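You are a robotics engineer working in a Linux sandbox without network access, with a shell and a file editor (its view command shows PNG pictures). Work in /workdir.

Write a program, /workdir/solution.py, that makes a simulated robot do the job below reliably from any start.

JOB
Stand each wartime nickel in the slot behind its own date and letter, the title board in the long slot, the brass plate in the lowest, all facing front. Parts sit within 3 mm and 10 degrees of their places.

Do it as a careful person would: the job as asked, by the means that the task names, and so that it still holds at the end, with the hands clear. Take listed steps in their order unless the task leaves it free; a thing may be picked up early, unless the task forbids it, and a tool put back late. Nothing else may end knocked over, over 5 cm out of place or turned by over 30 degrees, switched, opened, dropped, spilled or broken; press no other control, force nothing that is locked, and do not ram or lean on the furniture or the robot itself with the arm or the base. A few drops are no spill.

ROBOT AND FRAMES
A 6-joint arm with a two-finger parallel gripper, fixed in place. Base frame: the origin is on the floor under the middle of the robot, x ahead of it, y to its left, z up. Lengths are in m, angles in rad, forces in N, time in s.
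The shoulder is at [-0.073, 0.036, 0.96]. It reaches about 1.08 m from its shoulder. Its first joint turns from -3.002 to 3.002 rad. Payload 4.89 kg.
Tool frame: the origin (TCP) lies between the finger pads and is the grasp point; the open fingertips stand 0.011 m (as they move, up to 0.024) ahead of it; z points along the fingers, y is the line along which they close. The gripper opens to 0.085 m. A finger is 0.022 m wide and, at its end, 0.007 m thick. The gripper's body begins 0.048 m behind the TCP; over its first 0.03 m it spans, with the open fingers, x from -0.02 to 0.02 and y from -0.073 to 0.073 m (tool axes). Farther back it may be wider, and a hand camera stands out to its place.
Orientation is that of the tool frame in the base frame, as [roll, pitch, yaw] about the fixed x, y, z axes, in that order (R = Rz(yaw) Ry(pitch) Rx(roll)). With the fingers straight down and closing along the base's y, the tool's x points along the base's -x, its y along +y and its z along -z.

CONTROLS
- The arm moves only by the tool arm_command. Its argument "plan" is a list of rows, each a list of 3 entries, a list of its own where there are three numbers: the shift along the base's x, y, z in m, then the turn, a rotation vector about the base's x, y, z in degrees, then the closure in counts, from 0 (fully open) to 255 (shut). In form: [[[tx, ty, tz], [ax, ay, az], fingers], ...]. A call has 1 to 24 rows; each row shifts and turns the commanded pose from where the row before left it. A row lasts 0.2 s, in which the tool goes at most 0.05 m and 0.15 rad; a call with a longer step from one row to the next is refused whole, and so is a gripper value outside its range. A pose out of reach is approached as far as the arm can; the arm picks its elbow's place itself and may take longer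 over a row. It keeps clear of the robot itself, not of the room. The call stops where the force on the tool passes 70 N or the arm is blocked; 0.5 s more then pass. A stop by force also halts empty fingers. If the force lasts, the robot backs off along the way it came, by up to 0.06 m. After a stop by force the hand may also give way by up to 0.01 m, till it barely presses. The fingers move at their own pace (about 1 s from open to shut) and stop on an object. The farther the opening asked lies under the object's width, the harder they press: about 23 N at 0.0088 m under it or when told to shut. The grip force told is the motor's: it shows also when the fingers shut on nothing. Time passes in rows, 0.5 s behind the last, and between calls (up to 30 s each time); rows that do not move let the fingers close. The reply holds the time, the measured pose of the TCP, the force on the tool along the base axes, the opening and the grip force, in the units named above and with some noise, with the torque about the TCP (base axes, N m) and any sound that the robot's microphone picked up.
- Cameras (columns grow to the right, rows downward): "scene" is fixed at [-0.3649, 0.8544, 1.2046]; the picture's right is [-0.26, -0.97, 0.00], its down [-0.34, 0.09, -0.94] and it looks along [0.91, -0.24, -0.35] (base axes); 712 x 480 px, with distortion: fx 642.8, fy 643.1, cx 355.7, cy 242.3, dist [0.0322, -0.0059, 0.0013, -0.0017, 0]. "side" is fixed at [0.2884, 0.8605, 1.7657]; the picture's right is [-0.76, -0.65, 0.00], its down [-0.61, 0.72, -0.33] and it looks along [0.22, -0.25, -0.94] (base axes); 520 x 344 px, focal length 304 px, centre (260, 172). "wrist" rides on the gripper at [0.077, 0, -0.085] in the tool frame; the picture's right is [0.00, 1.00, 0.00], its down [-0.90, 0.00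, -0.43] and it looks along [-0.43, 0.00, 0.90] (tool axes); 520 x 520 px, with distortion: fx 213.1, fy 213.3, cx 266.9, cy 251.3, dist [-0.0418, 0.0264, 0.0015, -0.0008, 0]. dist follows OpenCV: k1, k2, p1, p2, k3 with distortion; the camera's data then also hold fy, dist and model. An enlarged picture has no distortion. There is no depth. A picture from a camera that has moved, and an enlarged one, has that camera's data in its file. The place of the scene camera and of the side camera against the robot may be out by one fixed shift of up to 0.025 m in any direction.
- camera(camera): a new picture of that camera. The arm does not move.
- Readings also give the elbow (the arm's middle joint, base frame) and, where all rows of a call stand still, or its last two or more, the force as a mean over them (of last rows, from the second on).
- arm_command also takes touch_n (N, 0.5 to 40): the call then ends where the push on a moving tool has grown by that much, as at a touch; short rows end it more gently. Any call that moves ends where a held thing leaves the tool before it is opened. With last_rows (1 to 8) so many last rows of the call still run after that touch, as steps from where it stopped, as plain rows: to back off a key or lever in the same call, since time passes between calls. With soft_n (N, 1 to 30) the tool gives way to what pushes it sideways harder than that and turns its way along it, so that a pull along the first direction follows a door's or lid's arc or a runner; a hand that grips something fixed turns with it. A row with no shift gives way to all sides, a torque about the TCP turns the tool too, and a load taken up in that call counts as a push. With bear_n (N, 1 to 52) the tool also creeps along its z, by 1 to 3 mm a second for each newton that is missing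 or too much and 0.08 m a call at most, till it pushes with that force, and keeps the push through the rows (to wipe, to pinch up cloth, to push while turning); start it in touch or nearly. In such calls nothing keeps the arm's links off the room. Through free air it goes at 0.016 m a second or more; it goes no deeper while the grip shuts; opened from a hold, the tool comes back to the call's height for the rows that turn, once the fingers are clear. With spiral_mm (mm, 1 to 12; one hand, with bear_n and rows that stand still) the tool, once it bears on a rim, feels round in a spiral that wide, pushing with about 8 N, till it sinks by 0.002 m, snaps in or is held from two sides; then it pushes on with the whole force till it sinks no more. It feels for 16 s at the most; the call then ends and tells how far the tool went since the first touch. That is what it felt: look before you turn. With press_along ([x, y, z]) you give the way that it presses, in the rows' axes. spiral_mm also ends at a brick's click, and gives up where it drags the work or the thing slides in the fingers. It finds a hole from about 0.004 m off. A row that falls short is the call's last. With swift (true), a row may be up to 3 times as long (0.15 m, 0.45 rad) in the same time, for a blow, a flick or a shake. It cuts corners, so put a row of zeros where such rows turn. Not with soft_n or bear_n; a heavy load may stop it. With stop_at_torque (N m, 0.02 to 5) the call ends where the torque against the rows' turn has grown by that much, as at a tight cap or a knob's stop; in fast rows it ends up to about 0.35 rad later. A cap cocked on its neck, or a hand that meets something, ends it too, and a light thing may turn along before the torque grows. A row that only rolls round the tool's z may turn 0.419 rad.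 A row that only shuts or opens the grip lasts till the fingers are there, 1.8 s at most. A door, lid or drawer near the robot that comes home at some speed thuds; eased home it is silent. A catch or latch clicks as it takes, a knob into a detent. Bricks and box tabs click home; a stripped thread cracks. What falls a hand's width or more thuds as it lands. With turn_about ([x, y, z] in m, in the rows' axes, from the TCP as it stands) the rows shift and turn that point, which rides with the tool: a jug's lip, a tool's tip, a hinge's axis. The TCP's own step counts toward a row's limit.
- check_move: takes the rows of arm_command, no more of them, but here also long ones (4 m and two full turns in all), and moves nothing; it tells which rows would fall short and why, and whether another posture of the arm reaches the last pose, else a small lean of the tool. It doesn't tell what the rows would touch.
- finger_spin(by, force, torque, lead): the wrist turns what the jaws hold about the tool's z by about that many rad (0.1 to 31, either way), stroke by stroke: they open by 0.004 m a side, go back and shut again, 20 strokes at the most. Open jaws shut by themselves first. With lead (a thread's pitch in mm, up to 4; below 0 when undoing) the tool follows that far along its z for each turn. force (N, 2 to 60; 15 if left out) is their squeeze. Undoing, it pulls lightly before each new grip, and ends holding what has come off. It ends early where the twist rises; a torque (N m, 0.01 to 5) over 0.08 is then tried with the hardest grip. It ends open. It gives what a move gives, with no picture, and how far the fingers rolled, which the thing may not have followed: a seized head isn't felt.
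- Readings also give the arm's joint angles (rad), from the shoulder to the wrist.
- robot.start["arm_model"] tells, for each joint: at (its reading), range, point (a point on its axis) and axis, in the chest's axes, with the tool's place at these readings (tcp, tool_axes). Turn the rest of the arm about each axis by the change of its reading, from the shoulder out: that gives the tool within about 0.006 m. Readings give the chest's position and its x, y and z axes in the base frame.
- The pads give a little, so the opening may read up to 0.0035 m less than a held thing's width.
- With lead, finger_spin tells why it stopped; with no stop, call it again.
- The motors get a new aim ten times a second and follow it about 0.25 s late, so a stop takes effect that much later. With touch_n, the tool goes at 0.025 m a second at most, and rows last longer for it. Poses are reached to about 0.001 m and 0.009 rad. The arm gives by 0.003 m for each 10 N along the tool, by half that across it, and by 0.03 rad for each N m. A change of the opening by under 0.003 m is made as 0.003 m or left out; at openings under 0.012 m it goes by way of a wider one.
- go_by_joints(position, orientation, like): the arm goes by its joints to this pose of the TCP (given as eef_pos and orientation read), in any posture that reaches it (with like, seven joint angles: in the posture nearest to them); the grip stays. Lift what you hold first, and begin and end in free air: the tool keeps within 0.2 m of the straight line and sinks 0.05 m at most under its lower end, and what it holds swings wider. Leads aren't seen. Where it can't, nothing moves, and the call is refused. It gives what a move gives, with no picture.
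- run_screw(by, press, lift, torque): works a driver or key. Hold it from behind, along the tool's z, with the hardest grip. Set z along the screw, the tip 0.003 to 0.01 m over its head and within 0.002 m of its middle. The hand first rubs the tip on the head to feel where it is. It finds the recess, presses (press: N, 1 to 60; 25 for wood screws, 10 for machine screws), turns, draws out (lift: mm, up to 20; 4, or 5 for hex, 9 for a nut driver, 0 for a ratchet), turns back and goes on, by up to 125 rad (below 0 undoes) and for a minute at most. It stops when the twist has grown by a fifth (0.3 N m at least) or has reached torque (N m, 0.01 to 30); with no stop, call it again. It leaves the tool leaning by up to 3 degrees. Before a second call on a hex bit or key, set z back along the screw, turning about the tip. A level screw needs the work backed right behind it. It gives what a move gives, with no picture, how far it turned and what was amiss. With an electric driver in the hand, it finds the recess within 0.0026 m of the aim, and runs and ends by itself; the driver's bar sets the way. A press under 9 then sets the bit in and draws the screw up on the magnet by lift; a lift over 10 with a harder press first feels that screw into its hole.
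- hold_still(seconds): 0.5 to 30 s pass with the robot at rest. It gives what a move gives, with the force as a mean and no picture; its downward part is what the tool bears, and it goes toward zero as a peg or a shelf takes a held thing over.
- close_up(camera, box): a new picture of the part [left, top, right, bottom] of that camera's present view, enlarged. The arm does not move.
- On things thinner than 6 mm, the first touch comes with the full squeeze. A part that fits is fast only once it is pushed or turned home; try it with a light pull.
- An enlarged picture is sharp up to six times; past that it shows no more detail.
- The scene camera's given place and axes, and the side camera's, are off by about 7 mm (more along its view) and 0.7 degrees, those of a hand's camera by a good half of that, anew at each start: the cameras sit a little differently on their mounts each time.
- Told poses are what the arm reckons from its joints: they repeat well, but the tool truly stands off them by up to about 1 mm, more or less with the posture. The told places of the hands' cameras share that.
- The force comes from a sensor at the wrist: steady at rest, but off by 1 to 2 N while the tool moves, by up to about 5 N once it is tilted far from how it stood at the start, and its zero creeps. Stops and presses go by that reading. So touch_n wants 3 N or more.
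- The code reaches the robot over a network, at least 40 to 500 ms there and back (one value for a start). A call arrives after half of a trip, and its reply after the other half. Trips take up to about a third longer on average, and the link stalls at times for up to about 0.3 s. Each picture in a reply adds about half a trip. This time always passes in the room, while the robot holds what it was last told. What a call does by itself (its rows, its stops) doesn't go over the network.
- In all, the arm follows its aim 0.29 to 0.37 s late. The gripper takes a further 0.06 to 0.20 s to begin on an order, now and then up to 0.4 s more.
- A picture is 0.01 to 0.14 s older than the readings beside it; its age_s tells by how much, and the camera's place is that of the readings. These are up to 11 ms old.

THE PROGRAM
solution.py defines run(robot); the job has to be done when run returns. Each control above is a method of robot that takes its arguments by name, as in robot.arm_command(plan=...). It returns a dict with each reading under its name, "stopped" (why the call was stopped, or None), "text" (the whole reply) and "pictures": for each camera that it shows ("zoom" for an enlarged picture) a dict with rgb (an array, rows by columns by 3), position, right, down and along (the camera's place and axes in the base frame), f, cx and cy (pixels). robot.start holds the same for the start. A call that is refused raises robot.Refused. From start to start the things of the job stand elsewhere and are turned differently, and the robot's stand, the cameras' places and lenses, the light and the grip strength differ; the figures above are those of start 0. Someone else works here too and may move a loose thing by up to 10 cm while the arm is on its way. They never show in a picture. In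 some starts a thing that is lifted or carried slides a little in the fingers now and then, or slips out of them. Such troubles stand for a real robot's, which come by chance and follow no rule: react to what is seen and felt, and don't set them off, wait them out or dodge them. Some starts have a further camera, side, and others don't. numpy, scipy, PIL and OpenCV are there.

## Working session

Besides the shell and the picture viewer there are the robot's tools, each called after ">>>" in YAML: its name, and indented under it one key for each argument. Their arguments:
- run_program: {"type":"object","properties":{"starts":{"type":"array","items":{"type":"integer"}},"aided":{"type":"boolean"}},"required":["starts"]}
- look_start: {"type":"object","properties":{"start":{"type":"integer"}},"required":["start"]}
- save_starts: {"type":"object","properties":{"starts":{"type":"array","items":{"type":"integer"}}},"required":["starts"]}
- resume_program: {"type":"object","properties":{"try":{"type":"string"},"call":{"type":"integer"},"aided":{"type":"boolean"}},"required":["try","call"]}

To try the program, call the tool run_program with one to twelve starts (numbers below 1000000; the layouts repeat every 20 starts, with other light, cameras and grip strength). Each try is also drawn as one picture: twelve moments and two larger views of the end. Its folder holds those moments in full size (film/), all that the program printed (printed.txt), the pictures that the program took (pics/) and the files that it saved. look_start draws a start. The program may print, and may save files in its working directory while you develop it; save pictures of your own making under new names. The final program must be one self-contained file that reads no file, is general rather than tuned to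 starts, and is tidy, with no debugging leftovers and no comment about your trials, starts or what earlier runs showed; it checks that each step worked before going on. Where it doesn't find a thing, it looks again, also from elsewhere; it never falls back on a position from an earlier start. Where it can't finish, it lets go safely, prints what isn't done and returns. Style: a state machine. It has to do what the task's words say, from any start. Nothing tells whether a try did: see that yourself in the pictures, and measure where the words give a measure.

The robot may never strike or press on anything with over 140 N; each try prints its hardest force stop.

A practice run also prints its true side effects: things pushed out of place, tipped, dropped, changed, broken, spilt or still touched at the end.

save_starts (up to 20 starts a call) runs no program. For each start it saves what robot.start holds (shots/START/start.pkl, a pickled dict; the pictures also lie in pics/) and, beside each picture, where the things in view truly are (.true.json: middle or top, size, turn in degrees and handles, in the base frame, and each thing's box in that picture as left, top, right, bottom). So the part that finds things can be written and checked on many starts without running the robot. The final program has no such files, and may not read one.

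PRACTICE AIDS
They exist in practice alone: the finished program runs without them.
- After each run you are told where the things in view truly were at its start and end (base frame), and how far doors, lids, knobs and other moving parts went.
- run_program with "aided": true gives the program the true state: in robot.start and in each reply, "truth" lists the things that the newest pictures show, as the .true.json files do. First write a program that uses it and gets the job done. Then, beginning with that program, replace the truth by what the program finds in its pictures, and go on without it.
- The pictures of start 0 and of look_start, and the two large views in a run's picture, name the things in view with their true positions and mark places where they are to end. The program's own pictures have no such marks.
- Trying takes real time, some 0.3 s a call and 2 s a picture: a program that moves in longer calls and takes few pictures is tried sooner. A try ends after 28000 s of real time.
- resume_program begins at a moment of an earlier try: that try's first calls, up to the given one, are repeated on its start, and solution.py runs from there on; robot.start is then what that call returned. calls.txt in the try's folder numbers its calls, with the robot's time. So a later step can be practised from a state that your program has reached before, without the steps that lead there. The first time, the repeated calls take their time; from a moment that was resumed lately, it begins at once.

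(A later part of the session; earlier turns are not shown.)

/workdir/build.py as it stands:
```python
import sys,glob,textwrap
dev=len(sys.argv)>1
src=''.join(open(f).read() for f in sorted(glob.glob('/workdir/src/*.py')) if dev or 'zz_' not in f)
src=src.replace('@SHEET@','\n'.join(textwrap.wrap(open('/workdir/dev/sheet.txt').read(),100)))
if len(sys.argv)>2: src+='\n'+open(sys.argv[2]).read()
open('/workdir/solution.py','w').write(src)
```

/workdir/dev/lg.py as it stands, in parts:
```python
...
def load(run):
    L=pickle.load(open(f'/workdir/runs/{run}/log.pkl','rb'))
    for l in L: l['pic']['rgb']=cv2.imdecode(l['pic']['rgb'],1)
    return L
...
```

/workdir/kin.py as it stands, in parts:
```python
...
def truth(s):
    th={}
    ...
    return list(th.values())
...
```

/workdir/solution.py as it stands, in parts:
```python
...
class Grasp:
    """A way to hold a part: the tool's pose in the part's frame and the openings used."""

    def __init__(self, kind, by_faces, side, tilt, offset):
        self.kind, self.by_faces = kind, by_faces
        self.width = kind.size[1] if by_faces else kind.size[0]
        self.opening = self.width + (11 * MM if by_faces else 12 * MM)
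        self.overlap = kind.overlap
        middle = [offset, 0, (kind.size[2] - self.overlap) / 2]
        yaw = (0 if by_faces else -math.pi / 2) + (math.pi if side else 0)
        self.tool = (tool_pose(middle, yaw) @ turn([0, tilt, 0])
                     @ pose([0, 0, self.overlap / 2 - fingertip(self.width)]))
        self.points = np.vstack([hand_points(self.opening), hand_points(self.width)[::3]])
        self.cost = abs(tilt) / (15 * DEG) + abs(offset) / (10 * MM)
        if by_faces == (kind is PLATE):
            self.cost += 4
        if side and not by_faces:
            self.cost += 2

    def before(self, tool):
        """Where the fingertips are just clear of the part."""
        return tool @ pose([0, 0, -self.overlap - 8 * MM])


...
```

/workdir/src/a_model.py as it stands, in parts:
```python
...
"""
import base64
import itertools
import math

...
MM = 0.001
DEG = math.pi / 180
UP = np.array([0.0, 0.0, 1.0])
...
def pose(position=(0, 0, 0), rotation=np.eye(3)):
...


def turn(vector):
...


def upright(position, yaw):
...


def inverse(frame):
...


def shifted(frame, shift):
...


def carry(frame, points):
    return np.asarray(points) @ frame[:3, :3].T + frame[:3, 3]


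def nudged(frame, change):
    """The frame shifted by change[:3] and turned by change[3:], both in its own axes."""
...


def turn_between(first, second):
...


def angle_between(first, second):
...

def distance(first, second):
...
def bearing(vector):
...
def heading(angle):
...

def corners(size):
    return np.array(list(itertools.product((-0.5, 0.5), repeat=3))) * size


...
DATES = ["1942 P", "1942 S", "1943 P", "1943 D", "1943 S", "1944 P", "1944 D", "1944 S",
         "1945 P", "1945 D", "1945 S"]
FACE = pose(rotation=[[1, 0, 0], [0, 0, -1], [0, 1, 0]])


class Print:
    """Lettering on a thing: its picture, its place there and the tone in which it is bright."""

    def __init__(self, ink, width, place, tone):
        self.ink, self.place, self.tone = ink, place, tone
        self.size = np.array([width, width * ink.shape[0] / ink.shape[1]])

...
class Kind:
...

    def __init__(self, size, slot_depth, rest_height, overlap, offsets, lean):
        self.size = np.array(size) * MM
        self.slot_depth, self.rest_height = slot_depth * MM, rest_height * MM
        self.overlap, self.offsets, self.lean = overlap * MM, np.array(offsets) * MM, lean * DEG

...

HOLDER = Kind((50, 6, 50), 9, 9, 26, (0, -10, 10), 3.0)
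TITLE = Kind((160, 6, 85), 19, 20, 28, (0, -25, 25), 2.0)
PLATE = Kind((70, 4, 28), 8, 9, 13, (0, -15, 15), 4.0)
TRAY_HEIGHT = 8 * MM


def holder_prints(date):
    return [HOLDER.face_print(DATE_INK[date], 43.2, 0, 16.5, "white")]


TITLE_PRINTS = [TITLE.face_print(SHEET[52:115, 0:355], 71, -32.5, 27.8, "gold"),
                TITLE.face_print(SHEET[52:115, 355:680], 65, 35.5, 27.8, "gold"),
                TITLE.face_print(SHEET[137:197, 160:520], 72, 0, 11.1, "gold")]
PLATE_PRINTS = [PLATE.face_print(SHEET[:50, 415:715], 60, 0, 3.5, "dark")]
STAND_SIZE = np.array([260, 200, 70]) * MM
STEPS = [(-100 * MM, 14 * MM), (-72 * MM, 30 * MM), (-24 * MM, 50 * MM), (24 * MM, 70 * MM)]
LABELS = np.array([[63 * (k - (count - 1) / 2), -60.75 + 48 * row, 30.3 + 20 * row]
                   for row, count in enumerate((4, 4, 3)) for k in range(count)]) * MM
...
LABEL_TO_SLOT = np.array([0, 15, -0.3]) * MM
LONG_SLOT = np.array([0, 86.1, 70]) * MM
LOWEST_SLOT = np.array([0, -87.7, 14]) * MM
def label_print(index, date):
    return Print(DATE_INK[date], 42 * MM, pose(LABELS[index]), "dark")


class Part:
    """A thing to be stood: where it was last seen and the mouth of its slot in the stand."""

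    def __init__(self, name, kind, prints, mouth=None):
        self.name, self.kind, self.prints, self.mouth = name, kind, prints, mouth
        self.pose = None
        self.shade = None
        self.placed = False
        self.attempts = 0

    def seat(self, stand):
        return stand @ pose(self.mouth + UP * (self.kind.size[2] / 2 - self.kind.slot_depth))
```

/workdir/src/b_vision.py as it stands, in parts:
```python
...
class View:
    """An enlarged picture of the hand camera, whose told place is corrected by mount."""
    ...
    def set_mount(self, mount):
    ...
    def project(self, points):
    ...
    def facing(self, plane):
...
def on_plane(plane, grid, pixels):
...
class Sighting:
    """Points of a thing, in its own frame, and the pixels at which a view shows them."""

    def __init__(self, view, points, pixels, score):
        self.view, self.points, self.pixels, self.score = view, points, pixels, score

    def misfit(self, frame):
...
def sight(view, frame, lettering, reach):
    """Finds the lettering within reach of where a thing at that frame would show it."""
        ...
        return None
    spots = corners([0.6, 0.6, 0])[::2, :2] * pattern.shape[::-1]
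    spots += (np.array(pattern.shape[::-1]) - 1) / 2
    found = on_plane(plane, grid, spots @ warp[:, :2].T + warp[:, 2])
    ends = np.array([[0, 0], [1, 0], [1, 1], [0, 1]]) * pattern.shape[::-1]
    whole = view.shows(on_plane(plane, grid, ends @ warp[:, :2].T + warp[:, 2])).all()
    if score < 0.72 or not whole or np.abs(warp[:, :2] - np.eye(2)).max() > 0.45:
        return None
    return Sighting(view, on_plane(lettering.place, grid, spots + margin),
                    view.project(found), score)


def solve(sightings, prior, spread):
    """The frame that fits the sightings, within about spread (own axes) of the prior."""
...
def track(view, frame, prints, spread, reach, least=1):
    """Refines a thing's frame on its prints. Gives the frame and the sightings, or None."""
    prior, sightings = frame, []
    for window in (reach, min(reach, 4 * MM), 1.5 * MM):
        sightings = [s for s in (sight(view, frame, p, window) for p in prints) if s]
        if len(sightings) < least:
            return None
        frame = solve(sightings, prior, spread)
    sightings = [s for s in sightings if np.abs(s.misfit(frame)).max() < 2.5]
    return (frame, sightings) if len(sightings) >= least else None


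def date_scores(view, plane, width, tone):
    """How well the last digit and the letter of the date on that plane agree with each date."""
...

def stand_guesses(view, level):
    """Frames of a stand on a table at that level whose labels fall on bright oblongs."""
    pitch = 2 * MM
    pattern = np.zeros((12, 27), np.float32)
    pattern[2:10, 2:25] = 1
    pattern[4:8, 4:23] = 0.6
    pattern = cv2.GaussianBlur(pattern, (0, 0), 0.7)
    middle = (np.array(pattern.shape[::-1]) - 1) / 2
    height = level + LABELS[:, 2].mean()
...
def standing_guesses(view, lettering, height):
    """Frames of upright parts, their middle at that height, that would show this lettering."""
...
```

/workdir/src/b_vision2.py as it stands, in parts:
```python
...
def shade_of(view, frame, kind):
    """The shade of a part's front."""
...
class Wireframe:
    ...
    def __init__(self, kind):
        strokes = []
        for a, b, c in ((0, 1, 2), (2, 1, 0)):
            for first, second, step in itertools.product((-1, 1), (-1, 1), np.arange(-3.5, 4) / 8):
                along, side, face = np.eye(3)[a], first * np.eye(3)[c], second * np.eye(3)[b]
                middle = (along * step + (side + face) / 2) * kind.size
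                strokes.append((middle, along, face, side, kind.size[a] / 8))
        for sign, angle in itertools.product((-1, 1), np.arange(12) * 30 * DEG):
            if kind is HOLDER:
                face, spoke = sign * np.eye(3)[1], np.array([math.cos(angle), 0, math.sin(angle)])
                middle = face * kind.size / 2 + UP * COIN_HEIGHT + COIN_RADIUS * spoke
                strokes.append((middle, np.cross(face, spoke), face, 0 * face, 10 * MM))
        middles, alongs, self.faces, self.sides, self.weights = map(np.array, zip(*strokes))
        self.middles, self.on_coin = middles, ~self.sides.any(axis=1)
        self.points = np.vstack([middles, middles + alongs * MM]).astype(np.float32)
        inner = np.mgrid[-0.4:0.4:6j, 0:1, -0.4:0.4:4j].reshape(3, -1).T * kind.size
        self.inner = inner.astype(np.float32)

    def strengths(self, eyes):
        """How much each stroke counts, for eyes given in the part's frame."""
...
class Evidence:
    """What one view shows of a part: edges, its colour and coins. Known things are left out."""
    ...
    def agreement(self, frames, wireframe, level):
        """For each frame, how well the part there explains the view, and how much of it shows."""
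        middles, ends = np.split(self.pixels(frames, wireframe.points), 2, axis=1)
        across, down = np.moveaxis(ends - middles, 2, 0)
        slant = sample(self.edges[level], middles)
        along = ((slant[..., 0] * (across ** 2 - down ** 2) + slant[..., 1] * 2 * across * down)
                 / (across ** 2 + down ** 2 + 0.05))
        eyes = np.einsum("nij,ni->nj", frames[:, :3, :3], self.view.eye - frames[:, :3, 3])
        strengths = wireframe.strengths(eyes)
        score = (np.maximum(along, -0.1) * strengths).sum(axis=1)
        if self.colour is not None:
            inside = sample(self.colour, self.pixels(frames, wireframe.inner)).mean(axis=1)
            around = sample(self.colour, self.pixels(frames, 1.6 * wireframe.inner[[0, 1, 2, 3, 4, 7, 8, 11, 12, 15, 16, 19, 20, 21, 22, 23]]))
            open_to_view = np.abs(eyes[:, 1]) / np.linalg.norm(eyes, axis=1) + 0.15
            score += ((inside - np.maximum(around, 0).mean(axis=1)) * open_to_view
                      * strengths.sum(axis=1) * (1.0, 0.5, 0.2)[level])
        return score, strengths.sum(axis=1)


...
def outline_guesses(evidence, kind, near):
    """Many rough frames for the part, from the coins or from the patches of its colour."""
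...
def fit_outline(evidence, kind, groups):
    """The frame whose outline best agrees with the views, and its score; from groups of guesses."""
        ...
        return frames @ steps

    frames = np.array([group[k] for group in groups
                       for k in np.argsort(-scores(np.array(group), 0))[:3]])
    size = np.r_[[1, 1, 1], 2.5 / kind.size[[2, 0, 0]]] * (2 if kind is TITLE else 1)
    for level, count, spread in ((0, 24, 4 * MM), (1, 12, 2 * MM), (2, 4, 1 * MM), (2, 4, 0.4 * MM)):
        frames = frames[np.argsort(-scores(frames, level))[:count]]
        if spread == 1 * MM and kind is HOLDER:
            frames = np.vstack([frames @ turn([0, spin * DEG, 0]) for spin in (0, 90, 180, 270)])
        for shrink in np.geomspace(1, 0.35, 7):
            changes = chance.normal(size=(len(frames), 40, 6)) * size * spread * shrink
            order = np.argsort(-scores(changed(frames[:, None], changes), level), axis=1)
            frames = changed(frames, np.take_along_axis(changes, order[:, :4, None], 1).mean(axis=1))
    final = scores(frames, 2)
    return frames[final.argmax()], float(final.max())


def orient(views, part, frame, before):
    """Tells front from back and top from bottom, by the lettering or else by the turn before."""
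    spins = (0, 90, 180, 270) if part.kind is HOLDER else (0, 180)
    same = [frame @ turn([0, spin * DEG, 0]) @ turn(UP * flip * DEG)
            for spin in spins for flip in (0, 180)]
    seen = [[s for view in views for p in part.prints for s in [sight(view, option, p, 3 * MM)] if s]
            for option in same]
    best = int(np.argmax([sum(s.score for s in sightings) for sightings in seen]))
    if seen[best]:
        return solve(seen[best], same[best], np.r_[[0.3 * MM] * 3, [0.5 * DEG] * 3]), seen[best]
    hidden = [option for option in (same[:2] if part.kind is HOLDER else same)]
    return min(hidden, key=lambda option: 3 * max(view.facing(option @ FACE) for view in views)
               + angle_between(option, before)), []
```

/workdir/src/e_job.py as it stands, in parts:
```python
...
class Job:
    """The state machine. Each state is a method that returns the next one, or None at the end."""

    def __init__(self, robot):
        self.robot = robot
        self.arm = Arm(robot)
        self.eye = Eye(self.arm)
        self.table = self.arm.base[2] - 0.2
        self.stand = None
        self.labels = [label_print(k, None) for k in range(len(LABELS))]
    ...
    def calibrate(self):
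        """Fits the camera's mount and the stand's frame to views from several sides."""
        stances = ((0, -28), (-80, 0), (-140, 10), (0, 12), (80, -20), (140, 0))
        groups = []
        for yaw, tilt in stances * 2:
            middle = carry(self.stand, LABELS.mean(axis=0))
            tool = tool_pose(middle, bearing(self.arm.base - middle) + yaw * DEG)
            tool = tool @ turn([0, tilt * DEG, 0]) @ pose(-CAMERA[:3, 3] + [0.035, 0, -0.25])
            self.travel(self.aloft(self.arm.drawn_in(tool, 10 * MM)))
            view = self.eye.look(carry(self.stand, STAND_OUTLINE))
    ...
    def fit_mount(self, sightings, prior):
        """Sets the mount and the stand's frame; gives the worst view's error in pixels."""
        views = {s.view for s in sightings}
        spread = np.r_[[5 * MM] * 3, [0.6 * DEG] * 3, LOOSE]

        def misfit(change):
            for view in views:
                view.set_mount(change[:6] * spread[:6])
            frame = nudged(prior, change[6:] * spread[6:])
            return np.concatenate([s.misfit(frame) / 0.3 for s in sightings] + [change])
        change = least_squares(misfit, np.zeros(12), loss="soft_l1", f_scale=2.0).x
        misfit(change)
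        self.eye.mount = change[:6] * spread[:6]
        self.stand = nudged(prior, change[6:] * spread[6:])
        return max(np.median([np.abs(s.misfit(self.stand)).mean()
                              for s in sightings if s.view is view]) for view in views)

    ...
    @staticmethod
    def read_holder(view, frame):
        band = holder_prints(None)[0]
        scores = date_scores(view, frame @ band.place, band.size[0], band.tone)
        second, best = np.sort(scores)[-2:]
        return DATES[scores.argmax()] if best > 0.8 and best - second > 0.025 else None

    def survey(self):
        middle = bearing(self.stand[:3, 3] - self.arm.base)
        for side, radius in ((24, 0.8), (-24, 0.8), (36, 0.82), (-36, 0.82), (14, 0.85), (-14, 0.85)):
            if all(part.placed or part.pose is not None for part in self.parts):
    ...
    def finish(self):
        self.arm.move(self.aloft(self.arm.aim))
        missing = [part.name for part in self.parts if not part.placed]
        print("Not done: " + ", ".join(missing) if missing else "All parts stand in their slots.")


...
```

View /workdir/m.png

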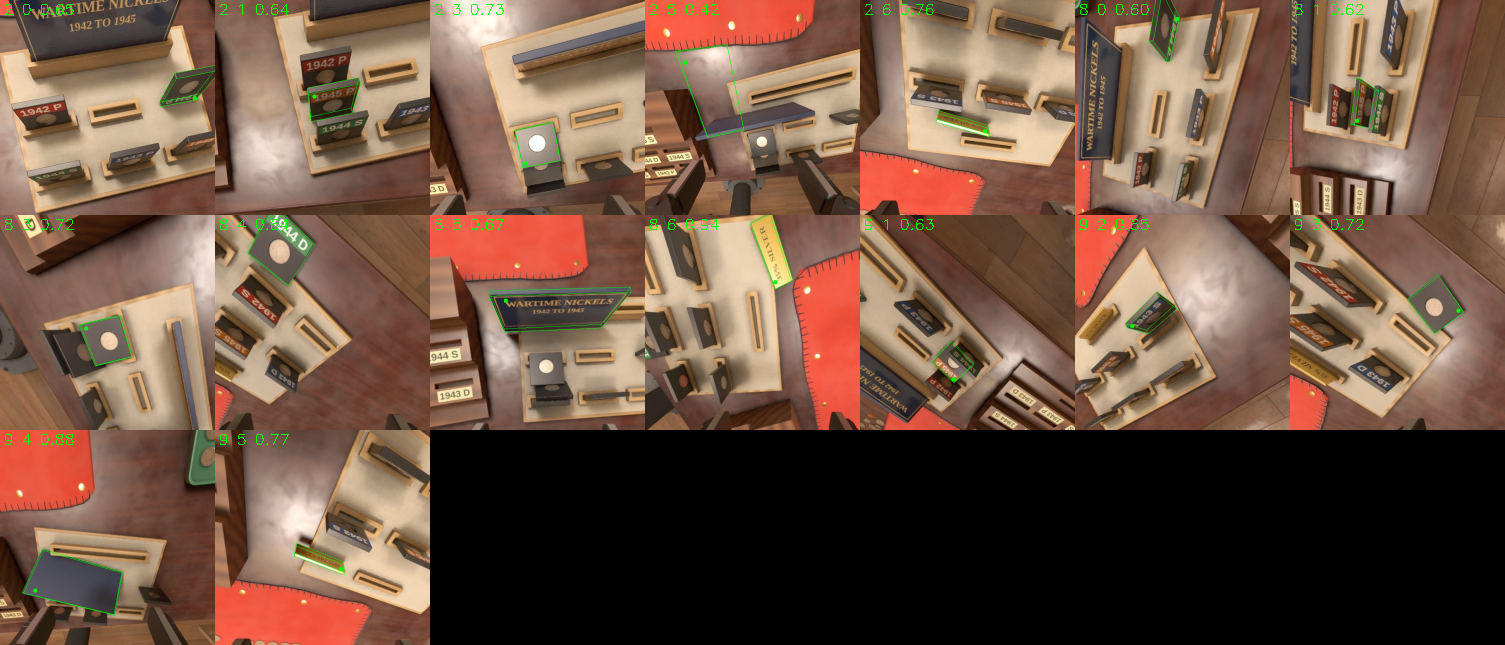

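```bash
cd /workdir && mkdir -p old && cp -r src old/src_v1 && cat > src/c_arm.py <<'E'

# ---------------------------------------------------------------- the arm

FULL_OPENING = 85.3 * MM
HALF_FINGER = 11 * MM
LINK_RADIUS = 50 * MM
ROLL_LIMIT = 2.98
LEAST_SPARE = 3 * MM
DOWNWARD = pose(rotation=np.diag([1.0, -1.0, -1.0]))
CAMERA = pose([0.077, 0, -0.085], [[0, -0.9036, -0.4283], [1, 0, 0], [0, -0.4283, 0.9036]])


class Slipped(Exception):
    """The held part has left the fingers."""


def tool_pose(position, yaw, tilt=(0, 0, 0)):
    """Fingers down with the camera toward yaw, then tipped by the rotation vector tilt."""
    return pose(position) @ turn(tilt) @ turn(UP * yaw) @ DOWNWARD


def yaw_and_tilt(tool):
    axis = np.cross(-UP, tool[:3, 2])
    sine = np.linalg.norm(axis)
    tilt = axis / max(sine, 1e-9) * math.atan2(sine, -tool[2, 2])
    return bearing(turn(-tilt)[:3, :3] @ tool[:3, 0]), tilt


def fingertip(opening):
    """How far the fingertips stand ahead of the TCP at that opening."""
    return math.sqrt(0.0575 ** 2 - (opening / 2 - 0.0057) ** 2) - 0.033


@functools.cache
def hand_points(opening):
    """Points on the outside of the hand, in the tool frame."""
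    tip, half = fingertip(opening) / MM, opening / 2 / MM
    outer = [(11, half + 6.5, tip), (11, half + 12.5, tip - 7), (11, half + 12.5, tip - 39),
             (14, half + 28, tip - 44), (14, half + 32.5, tip - 51),
             (14, 62 + 0.16 * half, -65 - 0.5 * half)]
    pad = [(11, half, tip), (11, half, tip - 37.5)]
    links = [(20, half + 12, tip - 44), (20, 20, -80), (37.5, 20, -100)]
    palm = [(20, 15, -48), (20, 0, -48), (37.5, 0, -100)]
    lines = ((outer, (2, 6, 3, 2, 5)), (pad, (7,)), (links, (5, 3)), (palm, (2, 6)))
    sections = np.vstack([np.linspace(start, end, count, endpoint=False) for line, counts in lines
                          for start, end, count in zip(line, line[1:], counts)])
    points = [sections * [x, y, 1] for x in np.linspace(-1, 1, 5) for y in (-1, 1)]
    points += [lattice([32, 26, 32], 3) + [82, 0, -98], lattice([24, 36, 40], 3) + [-42, 0, -100]]
    return np.vstack(points) * MM


def clearances(points, boxes):
    """For each set of points, how far it keeps from the boxes (frame, size); below zero inside."""
    flat = np.ascontiguousarray(points.reshape(-1, 3).T, np.float32)
    low, high = flat.min(axis=1, initial=9), flat.max(axis=1, initial=-9)
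    least = np.ones(flat.shape[1], np.float32)
    for frame, size in boxes:
        extent = np.abs(frame[:3, :3]) @ size / 2 + LINK_RADIUS + 10 * MM
        if (frame[:3, 3] > low - extent).all() and (frame[:3, 3] < high + extent).all():
            back = inverse(frame).astype(np.float32)
            beyond = np.abs(back[:3, :3] @ flat + back[:3, 3:]) - np.float32(size)[:, None] / 2
            np.minimum(least, beyond.max(axis=0), out=least)
    return least.reshape(points.shape[:-1]).min(axis=-1)


class Arm:
    """Moves the tool in rows and keeps track of the commanded and the measured pose."""

    def __init__(self, robot):
        self.robot = robot
        model = robot.start["arm_model"]
        points, axes = np.array(model["point"]), np.array(model["axis"])
        self.base = np.array(robot.start["chest position"]) + points[0]
        self.length = sum(np.linalg.norm(np.cross(b - a, axes[1]))
                          for a, b in ((points[1], points[3]), (points[3], points[4])))
        self.offset = (points[6] - points[0]) @ axes[1]
        self.wrist = abs((points[6] - points[5]) @ axes[5])
        self.hand = (model["tcp"] - points[5]) @ axes[6]
        self.closure = 0
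        self.held_width = None
        self.read(robot.start)
        self.aim = self.tool

    def read(self, reply):
        self.tool = pose(reply["eef_pos"],
                         Rotation.from_euler("xyz", reply["orientation"]).as_matrix())
        self.opening = reply["grip_width"]
        self.stopped = reply.get("stopped")
        if self.held_width is not None and self.opening < self.held_width - 1.5 * MM:
            self.held_width, self.aim = None, self.tool
            raise Slipped

    def wrist_at(self, tools):
        """The wrist's centre, the first joint's angle, its heading and the wrist link's way."""
        fingers = tools[..., :3, 2]
        centre = tools[..., :3, 3] - self.hand * fingers
        x, y = centre[..., 0] - self.base[0], centre[..., 1] - self.base[1]
        swing = np.arctan2(y, x) - np.arcsin(np.minimum(1, self.offset / np.hypot(x, y)))
        radial = np.stack([np.cos(swing), np.sin(swing), 0 * swing], axis=-1)
        link = UP * (fingers * radial).sum(axis=-1, keepdims=True) - radial * fingers[..., 2:]
        return centre, swing, radial, link / (np.linalg.norm(link, axis=-1, keepdims=True) + 1e-9)

    def posture(self, tools):
        """The reach to spare, the first joint's angle and the last joint's at each tool pose."""
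        centre, swing, radial, link = self.wrist_at(tools)
        joint = centre - self.wrist * link - self.base
        spare = self.length - np.hypot((joint * radial).sum(axis=-1), joint[..., 2])
        across, along = ((link * tools[..., :3, axis]).sum(axis=-1) for axis in (1, 0))
        return spare, swing, np.arctan2(across, -along)

    def spare(self, tools):
        """The reach to spare at each tool pose; below zero where the arm cannot take it."""
        spare, _, roll = self.posture(tools)
        return np.where((np.abs(roll) < ROLL_LIMIT) & (spare < 0.5), spare, -1.0)

    def links(self, tools):
        """Points along the middle of the hand's body, the wrist and the forearm's end."""
        centre, _, radial, link = self.wrist_at(tools)
        joint = centre - self.wrist * link
        forearm = joint - self.offset * np.cross(UP, radial)
        chain = [tools[..., :3, 3] - 0.135 * tools[..., :3, 2], centre, joint, forearm,
                 0.7 * forearm + 0.3 * self.base]
        return np.concatenate([np.linspace(start, end, 4, axis=-2)
                               for start, end in zip(chain, chain[1:])], axis=-2)

    def outward(self, point):
        return heading(bearing(point - self.base))

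    def drawn_in(self, tool, spare=LEAST_SPARE):
        """The pose, moved toward the robot as far as it takes to reach it."""
        for _ in range(20):
            lack = spare - self.posture(tool)[0]
            if lack < 0.1 * MM:
                break
            tool = shifted(tool, -lack * self.outward(tool[:3, 3]))
        return tool

    def path(self, start, goal, step):
        """Poses from start to goal, turning the way round that the wrist allows."""
        (yaw, tilt), (goal_yaw, goal_tilt) = yaw_and_tilt(start), yaw_and_tilt(goal)
        (_, swing, roll), (_, goal_swing, goal_roll) = self.posture(start), self.posture(goal)
        sweep = goal_yaw - yaw
        sweep += math.tau * round((goal_swing - swing - goal_roll + roll - sweep) / math.tau)
        count = math.ceil(max(distance(start, goal) / step, 1,
                              (abs(sweep) + np.linalg.norm(goal_tilt - tilt)) / 0.135))
        return [tool_pose(start[:3, 3] + (goal - start)[:3, 3] * share,
                          yaw + sweep * share, tilt + (goal_tilt - tilt) * share)
                for share in np.arange(1, count + 1) / count]

    def move(self, *goals, step=0.04, rest=2, touch=None):
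        """Goes through the goals and rests for some rows. Tells whether it got there."""
        poses = [self.aim]
        for start, goal in zip((self.aim, *goals), goals):
            for tool in map(self.drawn_in, self.path(start, goal, step)):
                poses += self.path(poses[-1], tool, 0.048)
        poses += [poses[-1]] * rest
        options = {"touch_n": touch} if touch else {}
        for first in range(0, len(poses) - 1, 24):
            stretch = poses[first:first + 25]
            rows = [[(b - a)[:3, 3].tolist(), np.degrees(turn_between(a, b)).tolist(), self.closure]
                    for a, b in zip(stretch, stretch[1:])]
            self.read(self.robot.arm_command(plan=rows, **options))
            self.aim = stretch[-1]
            if (self.stopped or distance(self.aim, self.tool) > 6 * MM
                    or angle_between(self.aim, self.tool) > 3 * DEG):
                self.aim = self.tool
                return False
        return True

    def press(self, force):
        """Presses straight down with that force, giving way to the sides."""
        rows = [[[0, 0, 0], [0, 0, 0], self.closure]] * 12
        self.read(self.robot.arm_command(plan=rows, bear_n=force, soft_n=1, press_along=[0, 0, -1]))
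        self.aim = self.tool

    def set_opening(self, opening):
        self.held_width = None
        self.closure = int(np.clip(round(255 * (1 - opening / FULL_OPENING)), 0, 255))

    def open(self, opening):
        self.set_opening(opening)
        self.move(rest=3)

    def grip(self, width):
        """Shuts the fingers. Tells whether they hold something of that width."""
        self.open(width - 12 * MM)
        if abs(self.opening - width) < 2.5 * MM:
            self.held_width = self.opening
        return self.held_width is not None

    def settle(self, goal, point):
        """Trims the commanded pose until this point of the tool stands where the goal puts it."""
        for _ in range(4):
            error = carry(goal, point) - carry(self.tool, point)
            if np.linalg.norm(error[:2]) < 0.35 * MM and abs(error[2]) < 0.8 * MM:
                break
            if not self.move(shifted(self.aim, np.clip(0.85 * error, -2 * MM, 2 * MM)), rest=1):
                break


class Eye:
    """The hand camera: where to hold it, and its pictures."""

    def __init__(self, arm):
        self.arm = arm
        self.mount = np.zeros(6)
        picture = arm.robot.start["pictures"]["wrist"]
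        self.focal, self.centre = picture["f"], np.array([picture["cx"], picture["cy"]])
        self.width = picture["rgb"].shape[0]

    def pixels(self, tool, points):
        local = carry(inverse(nudged(tool @ CAMERA, self.mount)), points)
        return self.centre + self.focal * local[:, :2] / np.maximum(local[:, 2:], 1 * MM)

    def look(self, points):
        """A picture enlarged around the points."""
        pixels = np.clip(self.pixels(self.arm.tool, points), 0, self.width)
        side = np.clip(1.06 * np.ptp(pixels, axis=0).max() + 6, self.width / 6, self.width)
        low = np.clip((pixels.min(0) + pixels.max(0) - side) / 2, 0, self.width - side)
        box = [int(value) for value in (*low, *(low + side))]
        reply = self.arm.robot.close_up(camera="wrist", box=box)
        return View(reply["pictures"]["zoom"], self.mount)

    def vantage(self, place, points, like):
        """A tool pose near like in its turn, the camera near place and the points in clear view."""
        tilt = np.cross(self.arm.outward(place), UP)
        turns = [like] + [tool_pose(place, yaw * DEG, tilt * lean * DEG)
                          for yaw in range(0, 360, 20) for lean in (0, 15, 30)]
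        best, least = self.arm.aim, math.inf
        for tool in turns:
            wanted = pose(place - tool[:3, :3] @ CAMERA[:3, 3], tool[:3, :3])
            tool = self.arm.drawn_in(wanted, 10 * MM)
            pixels = self.pixels(tool, points)
            hidden = np.maximum(np.maximum([20, 20] - pixels, pixels - [500, 268]), 0).max()
            cost = hidden / 10 + distance(tool, wanted) / 0.02 + angle_between(tool, like)
            if self.arm.spare(tool) > 0 and cost < least:
                best, least = tool, cost
        return best

E
cat > src/d_plan.py <<'E'

# ---------------------------------------------------------------- planning a grasp

STEEPEST = 61 * DEG
HOVER = 12 * MM
REGRASP_COST = 8


class Grasp:
    """A way to hold a part: the tool's pose in the part's frame and the openings used."""

    def __init__(self, tip, width, by_faces, cost, give=(0, 0, 0)):
        self.tip, self.width, self.by_faces, self.cost = tip, width, by_faces, cost
        self.give = np.array(give)
        self.tool = tip @ pose([0, 0, -fingertip(width)])
        self.wide = min(width + (11 if by_faces else 14) * MM, FULL_OPENING)
        self.narrow = min(width + (11 if by_faces else 6) * MM, FULL_OPENING)

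    def points(self, opening):
        """The hand in the part's frame: open, shut, and open on its way in."""
        points = hand_points(opening)
        return carry(self.tool, np.vstack([points, hand_points(self.width)[::3],
                                           points[::2] - [0, 0, 20 * MM]]))


def grasps_from_above(kind, size):
    """Grasps as (pose of the fingertips, width, by faces, cost, give) for a part of that size."""
    deep = pose([0, 0, kind.overlap / 2])
    middle = (size[2] - kind.overlap) / 2
    for tilt, share in itertools.product(np.arange(-6, 7) * 7.5 * DEG, (0, -0.15, 0.15, -0.3, 0.3)):
        tip = tool_pose([share * size[0], 0, middle], 0, [0, tilt, 0]) @ deep
        yield tip, size[1], True, 4 * (kind is PLATE) + 2 * abs(share), np.zeros(3)
    if size[0] > FULL_OPENING - 10 * MM:
        return
    for tilt in np.arange(-5, 6) * 7.5 * DEG:
        tip = tool_pose([0, 0, middle], math.pi / 2, [tilt, 0, 0]) @ deep
        yield tip, size[0], False, 4 * (kind is not PLATE), np.zeros(3)
    # A part that lies is pinched by its edges with one corner of the fingertips.
    for tilt, side, share, under in itertools.product(np.arange(4, 9) * 7.5 * DEG, (-1, 1),
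                                                      (0.2, 0.38), (0, 4 * MM)):
        corner = [0, side * (size[1] / 2 + under), share * size[2]]
        tip = tool_pose(corner, math.pi / 2, [side * tilt, 0, 0]) @ pose([-side * HALF_FINGER, 0, 0])
        yield (tip, size[0], False, (6 if under else 8) + 4 * share,
               np.array([0, 0 if under else -side * 3 * MM, 0]))


def leaning(frame, kind, lean):
    """The part leant in its slot."""
    height = np.abs(frame[2, :3]) @ kind.size
    pivot = pose(frame[:3, 3] + UP * (kind.slot_depth - height) / 2)
    return pivot @ turn(np.cross(frame[:3, 1], UP) * lean) @ inverse(pivot) @ frame


class Planner:
    """Chooses among all the grasps of one kind of part."""

    def __init__(self, arm, kind):
        self.arm, self.kind, self.grasps = arm, kind, []
        for spin, roll in itertools.product(QUARTER_TURNS, (np.eye(4), turn(UP * math.pi))):
            size = np.abs(spin[:3, :3]) @ kind.size
            self.grasps += [Grasp(spin @ tip @ roll, round(width, 4), by_faces, cost, carry(spin, give))
                            for tip, width, by_faces, cost, give in grasps_from_above(kind, size)]
        body = [(np.eye(4), kind.size)]
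        self.grasps = [g for g in self.grasps if clearances(g.points(g.wide), body) > 3 * MM]
        self.tools = np.array([g.tool for g in self.grasps])
        self.by_faces = np.array([g.by_faces for g in self.grasps])
        self.cost = np.array([g.cost for g in self.grasps])
        self.taking = np.array([g.points(g.wide) + g.give for g in self.grasps], np.float32)
        self.leaving = np.array([g.points(g.narrow) for g in self.grasps], np.float32)

    def reach(self, frame):
        """For each grasp the cost of the arm's posture, and the part's frame leant to suit it."""
        arm, kind = self.arm, self.kind
        leans = np.array([0, -0.5, 0.5, -1, 1] if abs(frame[2, 1]) < 0.05 else [0]) * kind.lean
        frames = np.array([leaning(frame, kind, lean) for lean in leans])
        tools = frames[:, None] @ self.tools
        spare = np.min([arm.spare(tools), arm.spare(tools @ pose([0, 0, -kind.overlap - 8 * MM])),
                        arm.spare(shifted(tools, UP * (kind.slot_depth + HOVER))),
                        arm.spare(shifted(tools, UP * 55 * MM)) + 9 * MM], axis=0)
        tilt = np.arccos(np.clip(-tools[..., 2, 2], -1, 1))
        cost = (np.abs(leans[:, None]) / (0.6 * DEG) + np.maximum(14 * MM - spare, 0) / (4 * MM)
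                + tilt / (30 * DEG) + np.maximum(tilt - 45 * DEG, 0) / (10 * DEG)
                + np.maximum(np.abs(arm.posture(tools)[2]) - 2.8, 0) * 10)
        cost[(spare < LEAST_SPARE) | (tilt > STEEPEST)] = np.inf
        cost[1:, ~self.by_faces] = np.inf
        return cost.min(axis=0), frames[cost.argmin(axis=0)]

    def stance(self, frame, obstacles, taking, among=True):
        """For each grasp the cost of taking or leaving the part at that frame."""
        cost, frames = self.reach(frame)
        cost[~(np.isfinite(cost) & among)] = np.inf
        open_ones = np.flatnonzero(np.isfinite(cost))
        tools = frames[open_ones] @ self.tools[open_ones]
        points = carry(frames[open_ones].astype(np.float32),
                       (self.taking if taking else self.leaving)[open_ones])
        room = np.minimum(clearances(points, obstacles),
                          clearances(self.arm.links(tools), obstacles) - LINK_RADIUS)
        cost[open_ones] += np.where(room > 1 * MM, np.maximum(5 * MM - room, 0) / (1.5 * MM), np.inf)
        if not taking:
            aside = (tools[:, :3, 3] + 10 * MM * tools[:, :3, 2] - frame[:3, 3]) @ np.cross(frame[:3, 1], UP)
            cost[open_ones] += np.abs(aside) / (0.25 * self.kind.size[0])
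        return cost

    def first_move(self, start, targets, obstacles, barred):
        """The cheapest way from start to targets[0], where need be by way of the other targets.

        Gives its cost, the first grasp and the number of the first target.
        """
        take = self.stance(start, obstacles, True, [g not in barred for g in self.grasps])
        among = np.isfinite(take) | (len(targets) > 1)
        leave = np.array([self.stance(target, obstacles, False, among) for target in targets])
        left = np.r_[0, np.full(len(targets) - 1, np.inf)]
        if len(targets) > 1:
            retake = np.array([self.stance(target, obstacles, True) for target in targets[1:]])
            for _ in range(3):
                onward = (leave + left[:, None]).min(axis=0) + self.cost
                left[1:] = REGRASP_COST + (retake + onward).min(axis=1)
        total = take + self.cost + leave + left[:, None]
        target, grasp = np.unravel_index(total.argmin(), total.shape)
        return total.min(), self.grasps[grasp], target

    def leant(self, frame, grasp):
        return self.reach(frame)[1][self.grasps.index(grasp)]

E
python3 - <<'E'
import re
p='/workdir/src/a_model.py'; s=open(p).read()
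s=s.replace("import base64\nimport itertools","import base64\nimport functools\nimport itertools")
s=s.replace("""    return np.asarray(points) @ frame[:3, :3].T + frame[:3, 3]
""","""    \"\"\"The points as the frame, or each of several frames, places them.\"\"\"
    origin = frame[:3, 3] if frame.ndim == 2 else frame[..., None, :3, 3]
    return np.asarray(points) @ frame[..., :3, :3].swapaxes(-1, -2) + origin
""")
s=s.replace("""def corners(size):
    return np.array(list(itertools.product((-0.5, 0.5), repeat=3))) * size
""","""def lattice(size, count):
    \"\"\"Points that fill a box of that size, so many along each edge.\"\"\"
    return np.array(list(itertools.product(np.linspace(-0.5, 0.5, count), repeat=3))) * size


def corners(size):
    return lattice(size, 2)
""")
s=s.replace("""FACE = pose(rotation=[[1, 0, 0], [0, 0, -1], [0, 1, 0]])
""","""FACE = pose(rotation=[[1, 0, 0], [0, 0, -1], [0, 1, 0]])
QUARTER_TURNS = [turn([0, quarter * math.pi / 2, 0]) for quarter in range(4)]
HALF_TURNS = [np.eye(4), turn(UP * math.pi)]
""")
s=s.replace("def __init__(self, size, slot_depth, rest_height, overlap, offsets, lean):","def __init__(self, size, slot_depth, rest_height, overlap, lean):")
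s=s.replace("self.overlap, self.offsets, self.lean = overlap * MM, np.array(offsets) * MM, lean * DEG","self.overlap, self.lean = overlap * MM, lean * DEG")
s=s.replace("26, (0, -10, 10), 3.0","26, 3.0").replace("28, (0, -25, 25), 2.0","28, 2.0").replace("13, (0, -15, 15), 4.0","13, 4.0")
s=s.replace("TRAY_HEIGHT = 8 * MM\n","TRAY_SIZE = np.array([240, 200, 8]) * MM\nBACK_REST = np.array([0, 68, 0]) * MM\n")
i=s.index("class Part:")
s=s[:i]+'''class Part:
    """A thing to be stood, and what is known of it."""

    def __init__(self, name, kind, prints, mouth=None):
        self.name, self.kind, self.prints = name, kind, prints
        self.mouth = mouth      # the mouth of its own slot, in the stand's frame
        self.rest = None        # its frame as it stood on its tray
        self.pose = None        # its frame as last seen, or None while it is missing
        self.last = None        # its frame before it went missing
        self.berth = None       # its frame in the stand's, while it is in a slot there
        self.shade = None
        self.moved = False
        self.placed = False
        self.attempts = 0
        self.barred = []        # grasps that have failed on it

    def berth_at(self, mouth, spin=np.eye(4)):
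        """The part's frame in the stand's, when it is stood in that slot and turned so."""
        height = np.abs(spin[2, :3]) @ self.kind.size
        return shifted(spin, mouth + UP * (height / 2 - self.kind.slot_depth))

    @property
    def seat(self):
        return self.berth_at(self.mouth)

    def mislay(self):
        if self.pose is not None:
            self.last = self.pose
        self.pose, self.berth, self.placed = None, None, False

'''
open(p,'w').write(s)
p='/workdir/src/d_plan.py'; s=open(p).read()
s=s.replace("(np.eye(4), turn(UP * math.pi))","HALF_TURNS")
open(p,'w').write(s)
E
```

```text
(no output)
```

```bash
cd /workdir && python3 - <<'E'
p='/workdir/src/d_plan.py'; s=open(p).read()
s=s.replace("""        self.grasps = [g for g in self.grasps if clearances(g.points(g.wide), body) > 3 * MM]
""","""        self.grasps = [g for g in self.grasps
                       if clearances(carry(g.tool, hand_points(g.wide)), body) > 3 * MM]
""")
s=s.replace("""    def first_move(self, start, targets, obstacles, barred):
        \"\"\"The cheapest way from start to targets[0], where need be by way of the other targets.

        Gives its cost, the first grasp and the number of the first target.
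        \"\"\"
        take = self.stance(start, obstacles, True, [g not in barred for g in self.grasps])
        among""","""    def first_move(self, take, targets, obstacles):
        \"\"\"The cheapest way to targets[0], where need be with new grasps at the other targets.

        take is the cost of each grasp at the start. Gives the whole cost, the first grasp and
        the number of the first target.
        \"\"\"
        among""")
s=s.replace("""            aside = (tools[:, :3, 3] + 10 * MM * tools[:, :3, 2] - frame[:3, 3]) @ np.cross(frame[:3, 1], UP)
            cost[open_ones] += np.abs(aside) / (0.25 * self.kind.size[0])
""","""            pads = tools[:, :3, 3] + 10 * MM * tools[:, :3, 2] - frame[:3, 3]
            cost[open_ones] += np.abs(pads @ np.cross(frame[:3, 1], UP)) * 4 / self.kind.size[0]
""")
s=s.replace("""            self.grasps += [Grasp(spin @ tip @ roll, round(width, 4), by_faces, cost, carry(spin, give))
                            for tip, width, by_faces, cost, give in grasps_from_above(kind, size)]
""","""            for tip, width, by_faces, cost, give in grasps_from_above(kind, size.round(4)):
                self.grasps.append(Grasp(spin @ tip @ roll, width, by_faces, cost, carry(spin, give)))
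""")
open(p,'w').write(s)

p='/workdir/src/b_vision2.py'; s=open(p).read()
s=s.replace("""        self.inner = inner.astype(np.float32)
""","""        self.inner = inner.astype(np.float32)
        self.outer = 1.6 * self.inner[np.abs(inner / kind.size).max(axis=1) > 0.39]
""")
s=s.replace("""1.6 * wireframe.inner[[0, 1, 2, 3, 4, 7, 8, 11, 12, 15, 16, 19, 20, 21, 22, 23]]""","wireframe.outer")
s=s.replace("""            frames = np.vstack([frames @ turn([0, spin * DEG, 0]) for spin in (0, 90, 180, 270)])""","""            frames = np.vstack([frames @ spin for spin in QUARTER_TURNS])""")
s=s.replace("""    spins = (0, 90, 180, 270) if part.kind is HOLDER else (0, 180)
    same = [frame @ turn([0, spin * DEG, 0]) @ turn(UP * flip * DEG)
            for spin in spins for flip in (0, 180)]
""","""    same = [frame @ spin @ flip for spin in part.kind.spins for flip in HALF_TURNS]
""")
s=s.replace("""    hidden = [option for option in (same[:2] if part.kind is HOLDER else same)]
""","""    hidden = same[:2] if part.kind is HOLDER else same
""")
open(p,'w').write(s)
p='/workdir/src/a_model.py'; s=open(p).read()
s=s.replace("""        self.overlap, self.lean = overlap * MM, lean * DEG
""","""        self.overlap, self.lean = overlap * MM, lean * DEG
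        self.spins = QUARTER_TURNS if size[0] == size[2] else QUARTER_TURNS[::2]
""")
s=s.replace("""        self.attempts = 0
""","""        self.attempts = 0
        self.searches = 0
""")
open(p,'w').write(s)
p='/workdir/src/b_vision.py'; s=open(p).read()
s=s.replace('''def stand_guesses(view, level):''','''def read_holder(view, frame):
    """The date on the holder at that frame, or None where it is in doubt."""
    band = holder_prints(None)[0]
    scores = date_scores(view, frame @ band.place, band.size[0], band.tone)
    second, best = np.sort(scores)[-2:]
    return DATES[scores.argmax()] if best > 0.8 and best - second > 0.025 else None


def stand_guesses(view, level):''')
open(p,'w').write(s)
E
cat > src/e_room.py <<'E'

# ---------------------------------------------------------------- the room as known

# How far a thing may be off its expected frame, along and about its own axes.
LOOSE = np.array([50 * MM, 50 * MM, 30 * MM, 0.5 * DEG, 0.5 * DEG, 10 * DEG])
ON_TABLE = np.array([50 * MM, 50 * MM, 0.7 * MM, 0.15 * DEG, 0.15 * DEG, 10 * DEG])
STANDING = np.array([20 * MM, 20 * MM, 0.15 * MM, 0.3 * DEG, 0.2 * DEG, 10 * DEG])
IN_SLOT = np.array([20 * MM, 0.15 * MM, 20 * MM, 0.5 * DEG, 10 * DEG, 0.5 * DEG])
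FREE = np.array([20 * MM, 20 * MM, 20 * MM, 15 * DEG, 15 * DEG, 15 * DEG])


class Room:
    """Where the table, the stand and the parts are, as far as the pictures have shown."""

    def __init__(self, table):
        self.table = table
        self.stand = None
        self.labels = [label_print(k, None) for k in range(len(LABELS))]
        self.parts = [Part(date, HOLDER, holder_prints(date)) for date in DATES]
        self.parts += [Part("title board", TITLE, TITLE_PRINTS, LONG_SLOT),
                       Part("brass plate", PLATE, PLATE_PRINTS, LOWEST_SLOT)]
        self.named = {part.name: part for part in self.parts}

    def fixtures(self):
        """The table, the stand, the trays and their rests, as boxes (frame, size)."""
        boxes = [(pose([0, 0, self.table - 0.05]), np.array([4, 4, 0.1]))]
        for front, top in STEPS if self.stand is not None else []:
            depth = STAND_SIZE[1] / 2 - front
            boxes.append((self.stand @ pose([0, front + depth / 2, top / 2]),
                          np.array([STAND_SIZE[0], depth, top])))
        for part in self.parts:
            if part.rest is not None:
                width, thickness, height = part.kind.size
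                boxes.append((part.rest @ pose(UP * (part.kind.rest_height - height) / 2),
                              np.array([width + 14 * MM, thickness + 10 * MM, part.kind.rest_height])))
                if part.kind is not HOLDER:
                    boxes.append((self.tray_of(part), TRAY_SIZE))
        return boxes

    @staticmethod
    def tray_of(part):
        return part.rest @ pose(-BACK_REST - UP * (part.kind.size[2] + TRAY_SIZE[2]) / 2)

    def others(self, part=None, seated=False):
        """The other parts as boxes, where they are or else where they are to end."""
        return [(self.stand @ other.seat if seated else other.pose, other.kind.size)
                for other in self.parts if other is not part and other.pose is not None]

    def covered(self, part, frame, others):
        """Whether another part is in the way of this one at that frame or just above."""
        points = carry(frame, lattice(part.kind.size, 9))
        return clearances(np.vstack([points + UP * rise * MM for rise in (0, 13, 30)]), others) < -2 * MM

    def is_known(self, frame):
        return any(distance(frame, other) < 5 * MM for other, _ in self.others())

    def standing_height(self, kind):
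        return self.table + TRAY_SIZE[2] + kind.size[2] / 2

    def spot_stand(self, view, level, spread):
        """The stand's frame and sightings in a view, wherever it is; or None."""
        found = [track(view, guess, self.labels, spread, 8 * MM, 4)
                 for guess in stand_guesses(view, level)[:3]]
        return max(filter(None, found), key=lambda fit: len(fit[1]), default=None)

    def note_stand(self, view, anywhere):
        """Updates the stand's frame, and that of the parts in it. Tells whether it was seen."""
        prior = shifted(self.stand, UP * (self.table - self.stand[2, 3]))
        found = (track(view, prior, self.labels, ON_TABLE, 5 * MM, 3)
                 or anywhere and self.spot_stand(view, self.table, ON_TABLE))
        if not found or not self.labels_agree(view, *found):
            return False
        self.stand = found[0]
        for part in self.parts:
            if part.berth is not None:
                part.pose = self.stand @ part.berth
        return True

    def labels_agree(self, view, frame, sightings):
        """Whether the labels read as they should; a fit that is one slot off does not."""
        right = [DATES[date_scores(view, frame @ s.lettering.place, s.lettering.size[0], "dark").argmax()]
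                 == s.lettering.date for s in sightings]
        return np.mean(right) > 0.6

    def note_rest(self, part, frame):
        """Notes a part that stands on its tray. A tray that has moved takes its rests along."""
        if part.kind is not HOLDER and part.rest is not None and distance(part.rest, frame) > 4 * MM:
            tray = [(self.tray_of(part), TRAY_SIZE + UP)]
            for other in self.parts:
                if other.moved and clearances(other.rest[None, :3, 3], tray) < 0:
                    other.rest = frame @ inverse(part.rest) @ other.rest
        part.pose = part.rest = frame

    def note_standing(self, view):
        """Notes each missing part that stands on a tray in this view."""
        wanted = {part.name: part for part in self.parts if part.pose is None and not part.moved}
        searches = [(HOLDER, holder_prints(None), None)] if set(wanted) & set(DATES) else []
        searches += [(p.kind, p.prints, p) for p in wanted.values() if p.kind is not HOLDER]
        for kind, prints, known in searches:
            for guess in standing_guesses(view, prints[0], self.standing_height(kind)):
                found = not self.is_known(guess) and track(view, guess, prints, STANDING, 6 * MM)
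                part = found and (known or wanted.get(read_holder(view, found[0])))
                if part:
                    self.note_rest(part, found[0])
                    part.shade = shade_of(view, part.pose, kind)

    def note_part(self, part, frame, views):
        """Notes the part at that frame; or the holder that it turns out to be, by its date."""
        if part.kind is HOLDER and views:
            view = max(views, key=lambda view: view.facing(frame @ FACE))
            other = self.named.get(read_holder(view, frame), part)
            if other is not part and not other.placed:
                part.mislay()
                other.mislay()
                part.last, part = other.last, other
        error = inverse(self.stand @ part.seat) @ frame
        part.pose, part.moved, part.searches = frame, True, 0
        part.placed = (np.abs(error[:3, 3]).max() < 2.2 * MM and bool(views)
                       and angle_between(error, np.eye(4)) < 7 * DEG)
        if part.placed:
            part.berth, part.pose = part.seat, self.stand @ part.seat
        return part

    def note_slotted(self, view, part):
        """Tells whether the view shows the part down in the slot into which it was put."""
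        for spin in part.kind.spins:
            expected = self.stand @ part.berth @ spin
            found = track(view, expected, part.prints, IN_SLOT, 6 * MM)
            if (found and abs((found[0] - expected)[2, 3]) < 2.2 * MM
                    and angle_between(found[0], expected) < 5 * DEG):
                part = self.note_part(part, found[0], [view])
                part.berth = inverse(self.stand) @ part.pose
                return True
        return False

    def by_lettering(self, views, part):
        """The frame of a part that is about upright, from its lettering in two views or more."""
        for view in views:
            guesses = [part.rest, self.stand @ part.seat]
            guesses += standing_guesses(view, part.prints[0], self.standing_height(part.kind))
            for guess in guesses:
                found = not self.is_known(guess) and track(view, guess, part.prints, FREE, 10 * MM)
                frame, sightings = found or (None, [])
                for reach in (6 * MM, 2 * MM) if found else ():
                    sightings = sight_all(views, frame, part.prints, reach)
                    frame = solve(sightings, frame, FREE)
                seen_in = list({s.view for s in sightings if np.abs(s.misfit(frame)).max() < 1.5})
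                if len(seen_in) > 1 and not self.is_known(frame):
                    return frame, seen_in
        return None

    def by_outline(self, views, part, near):
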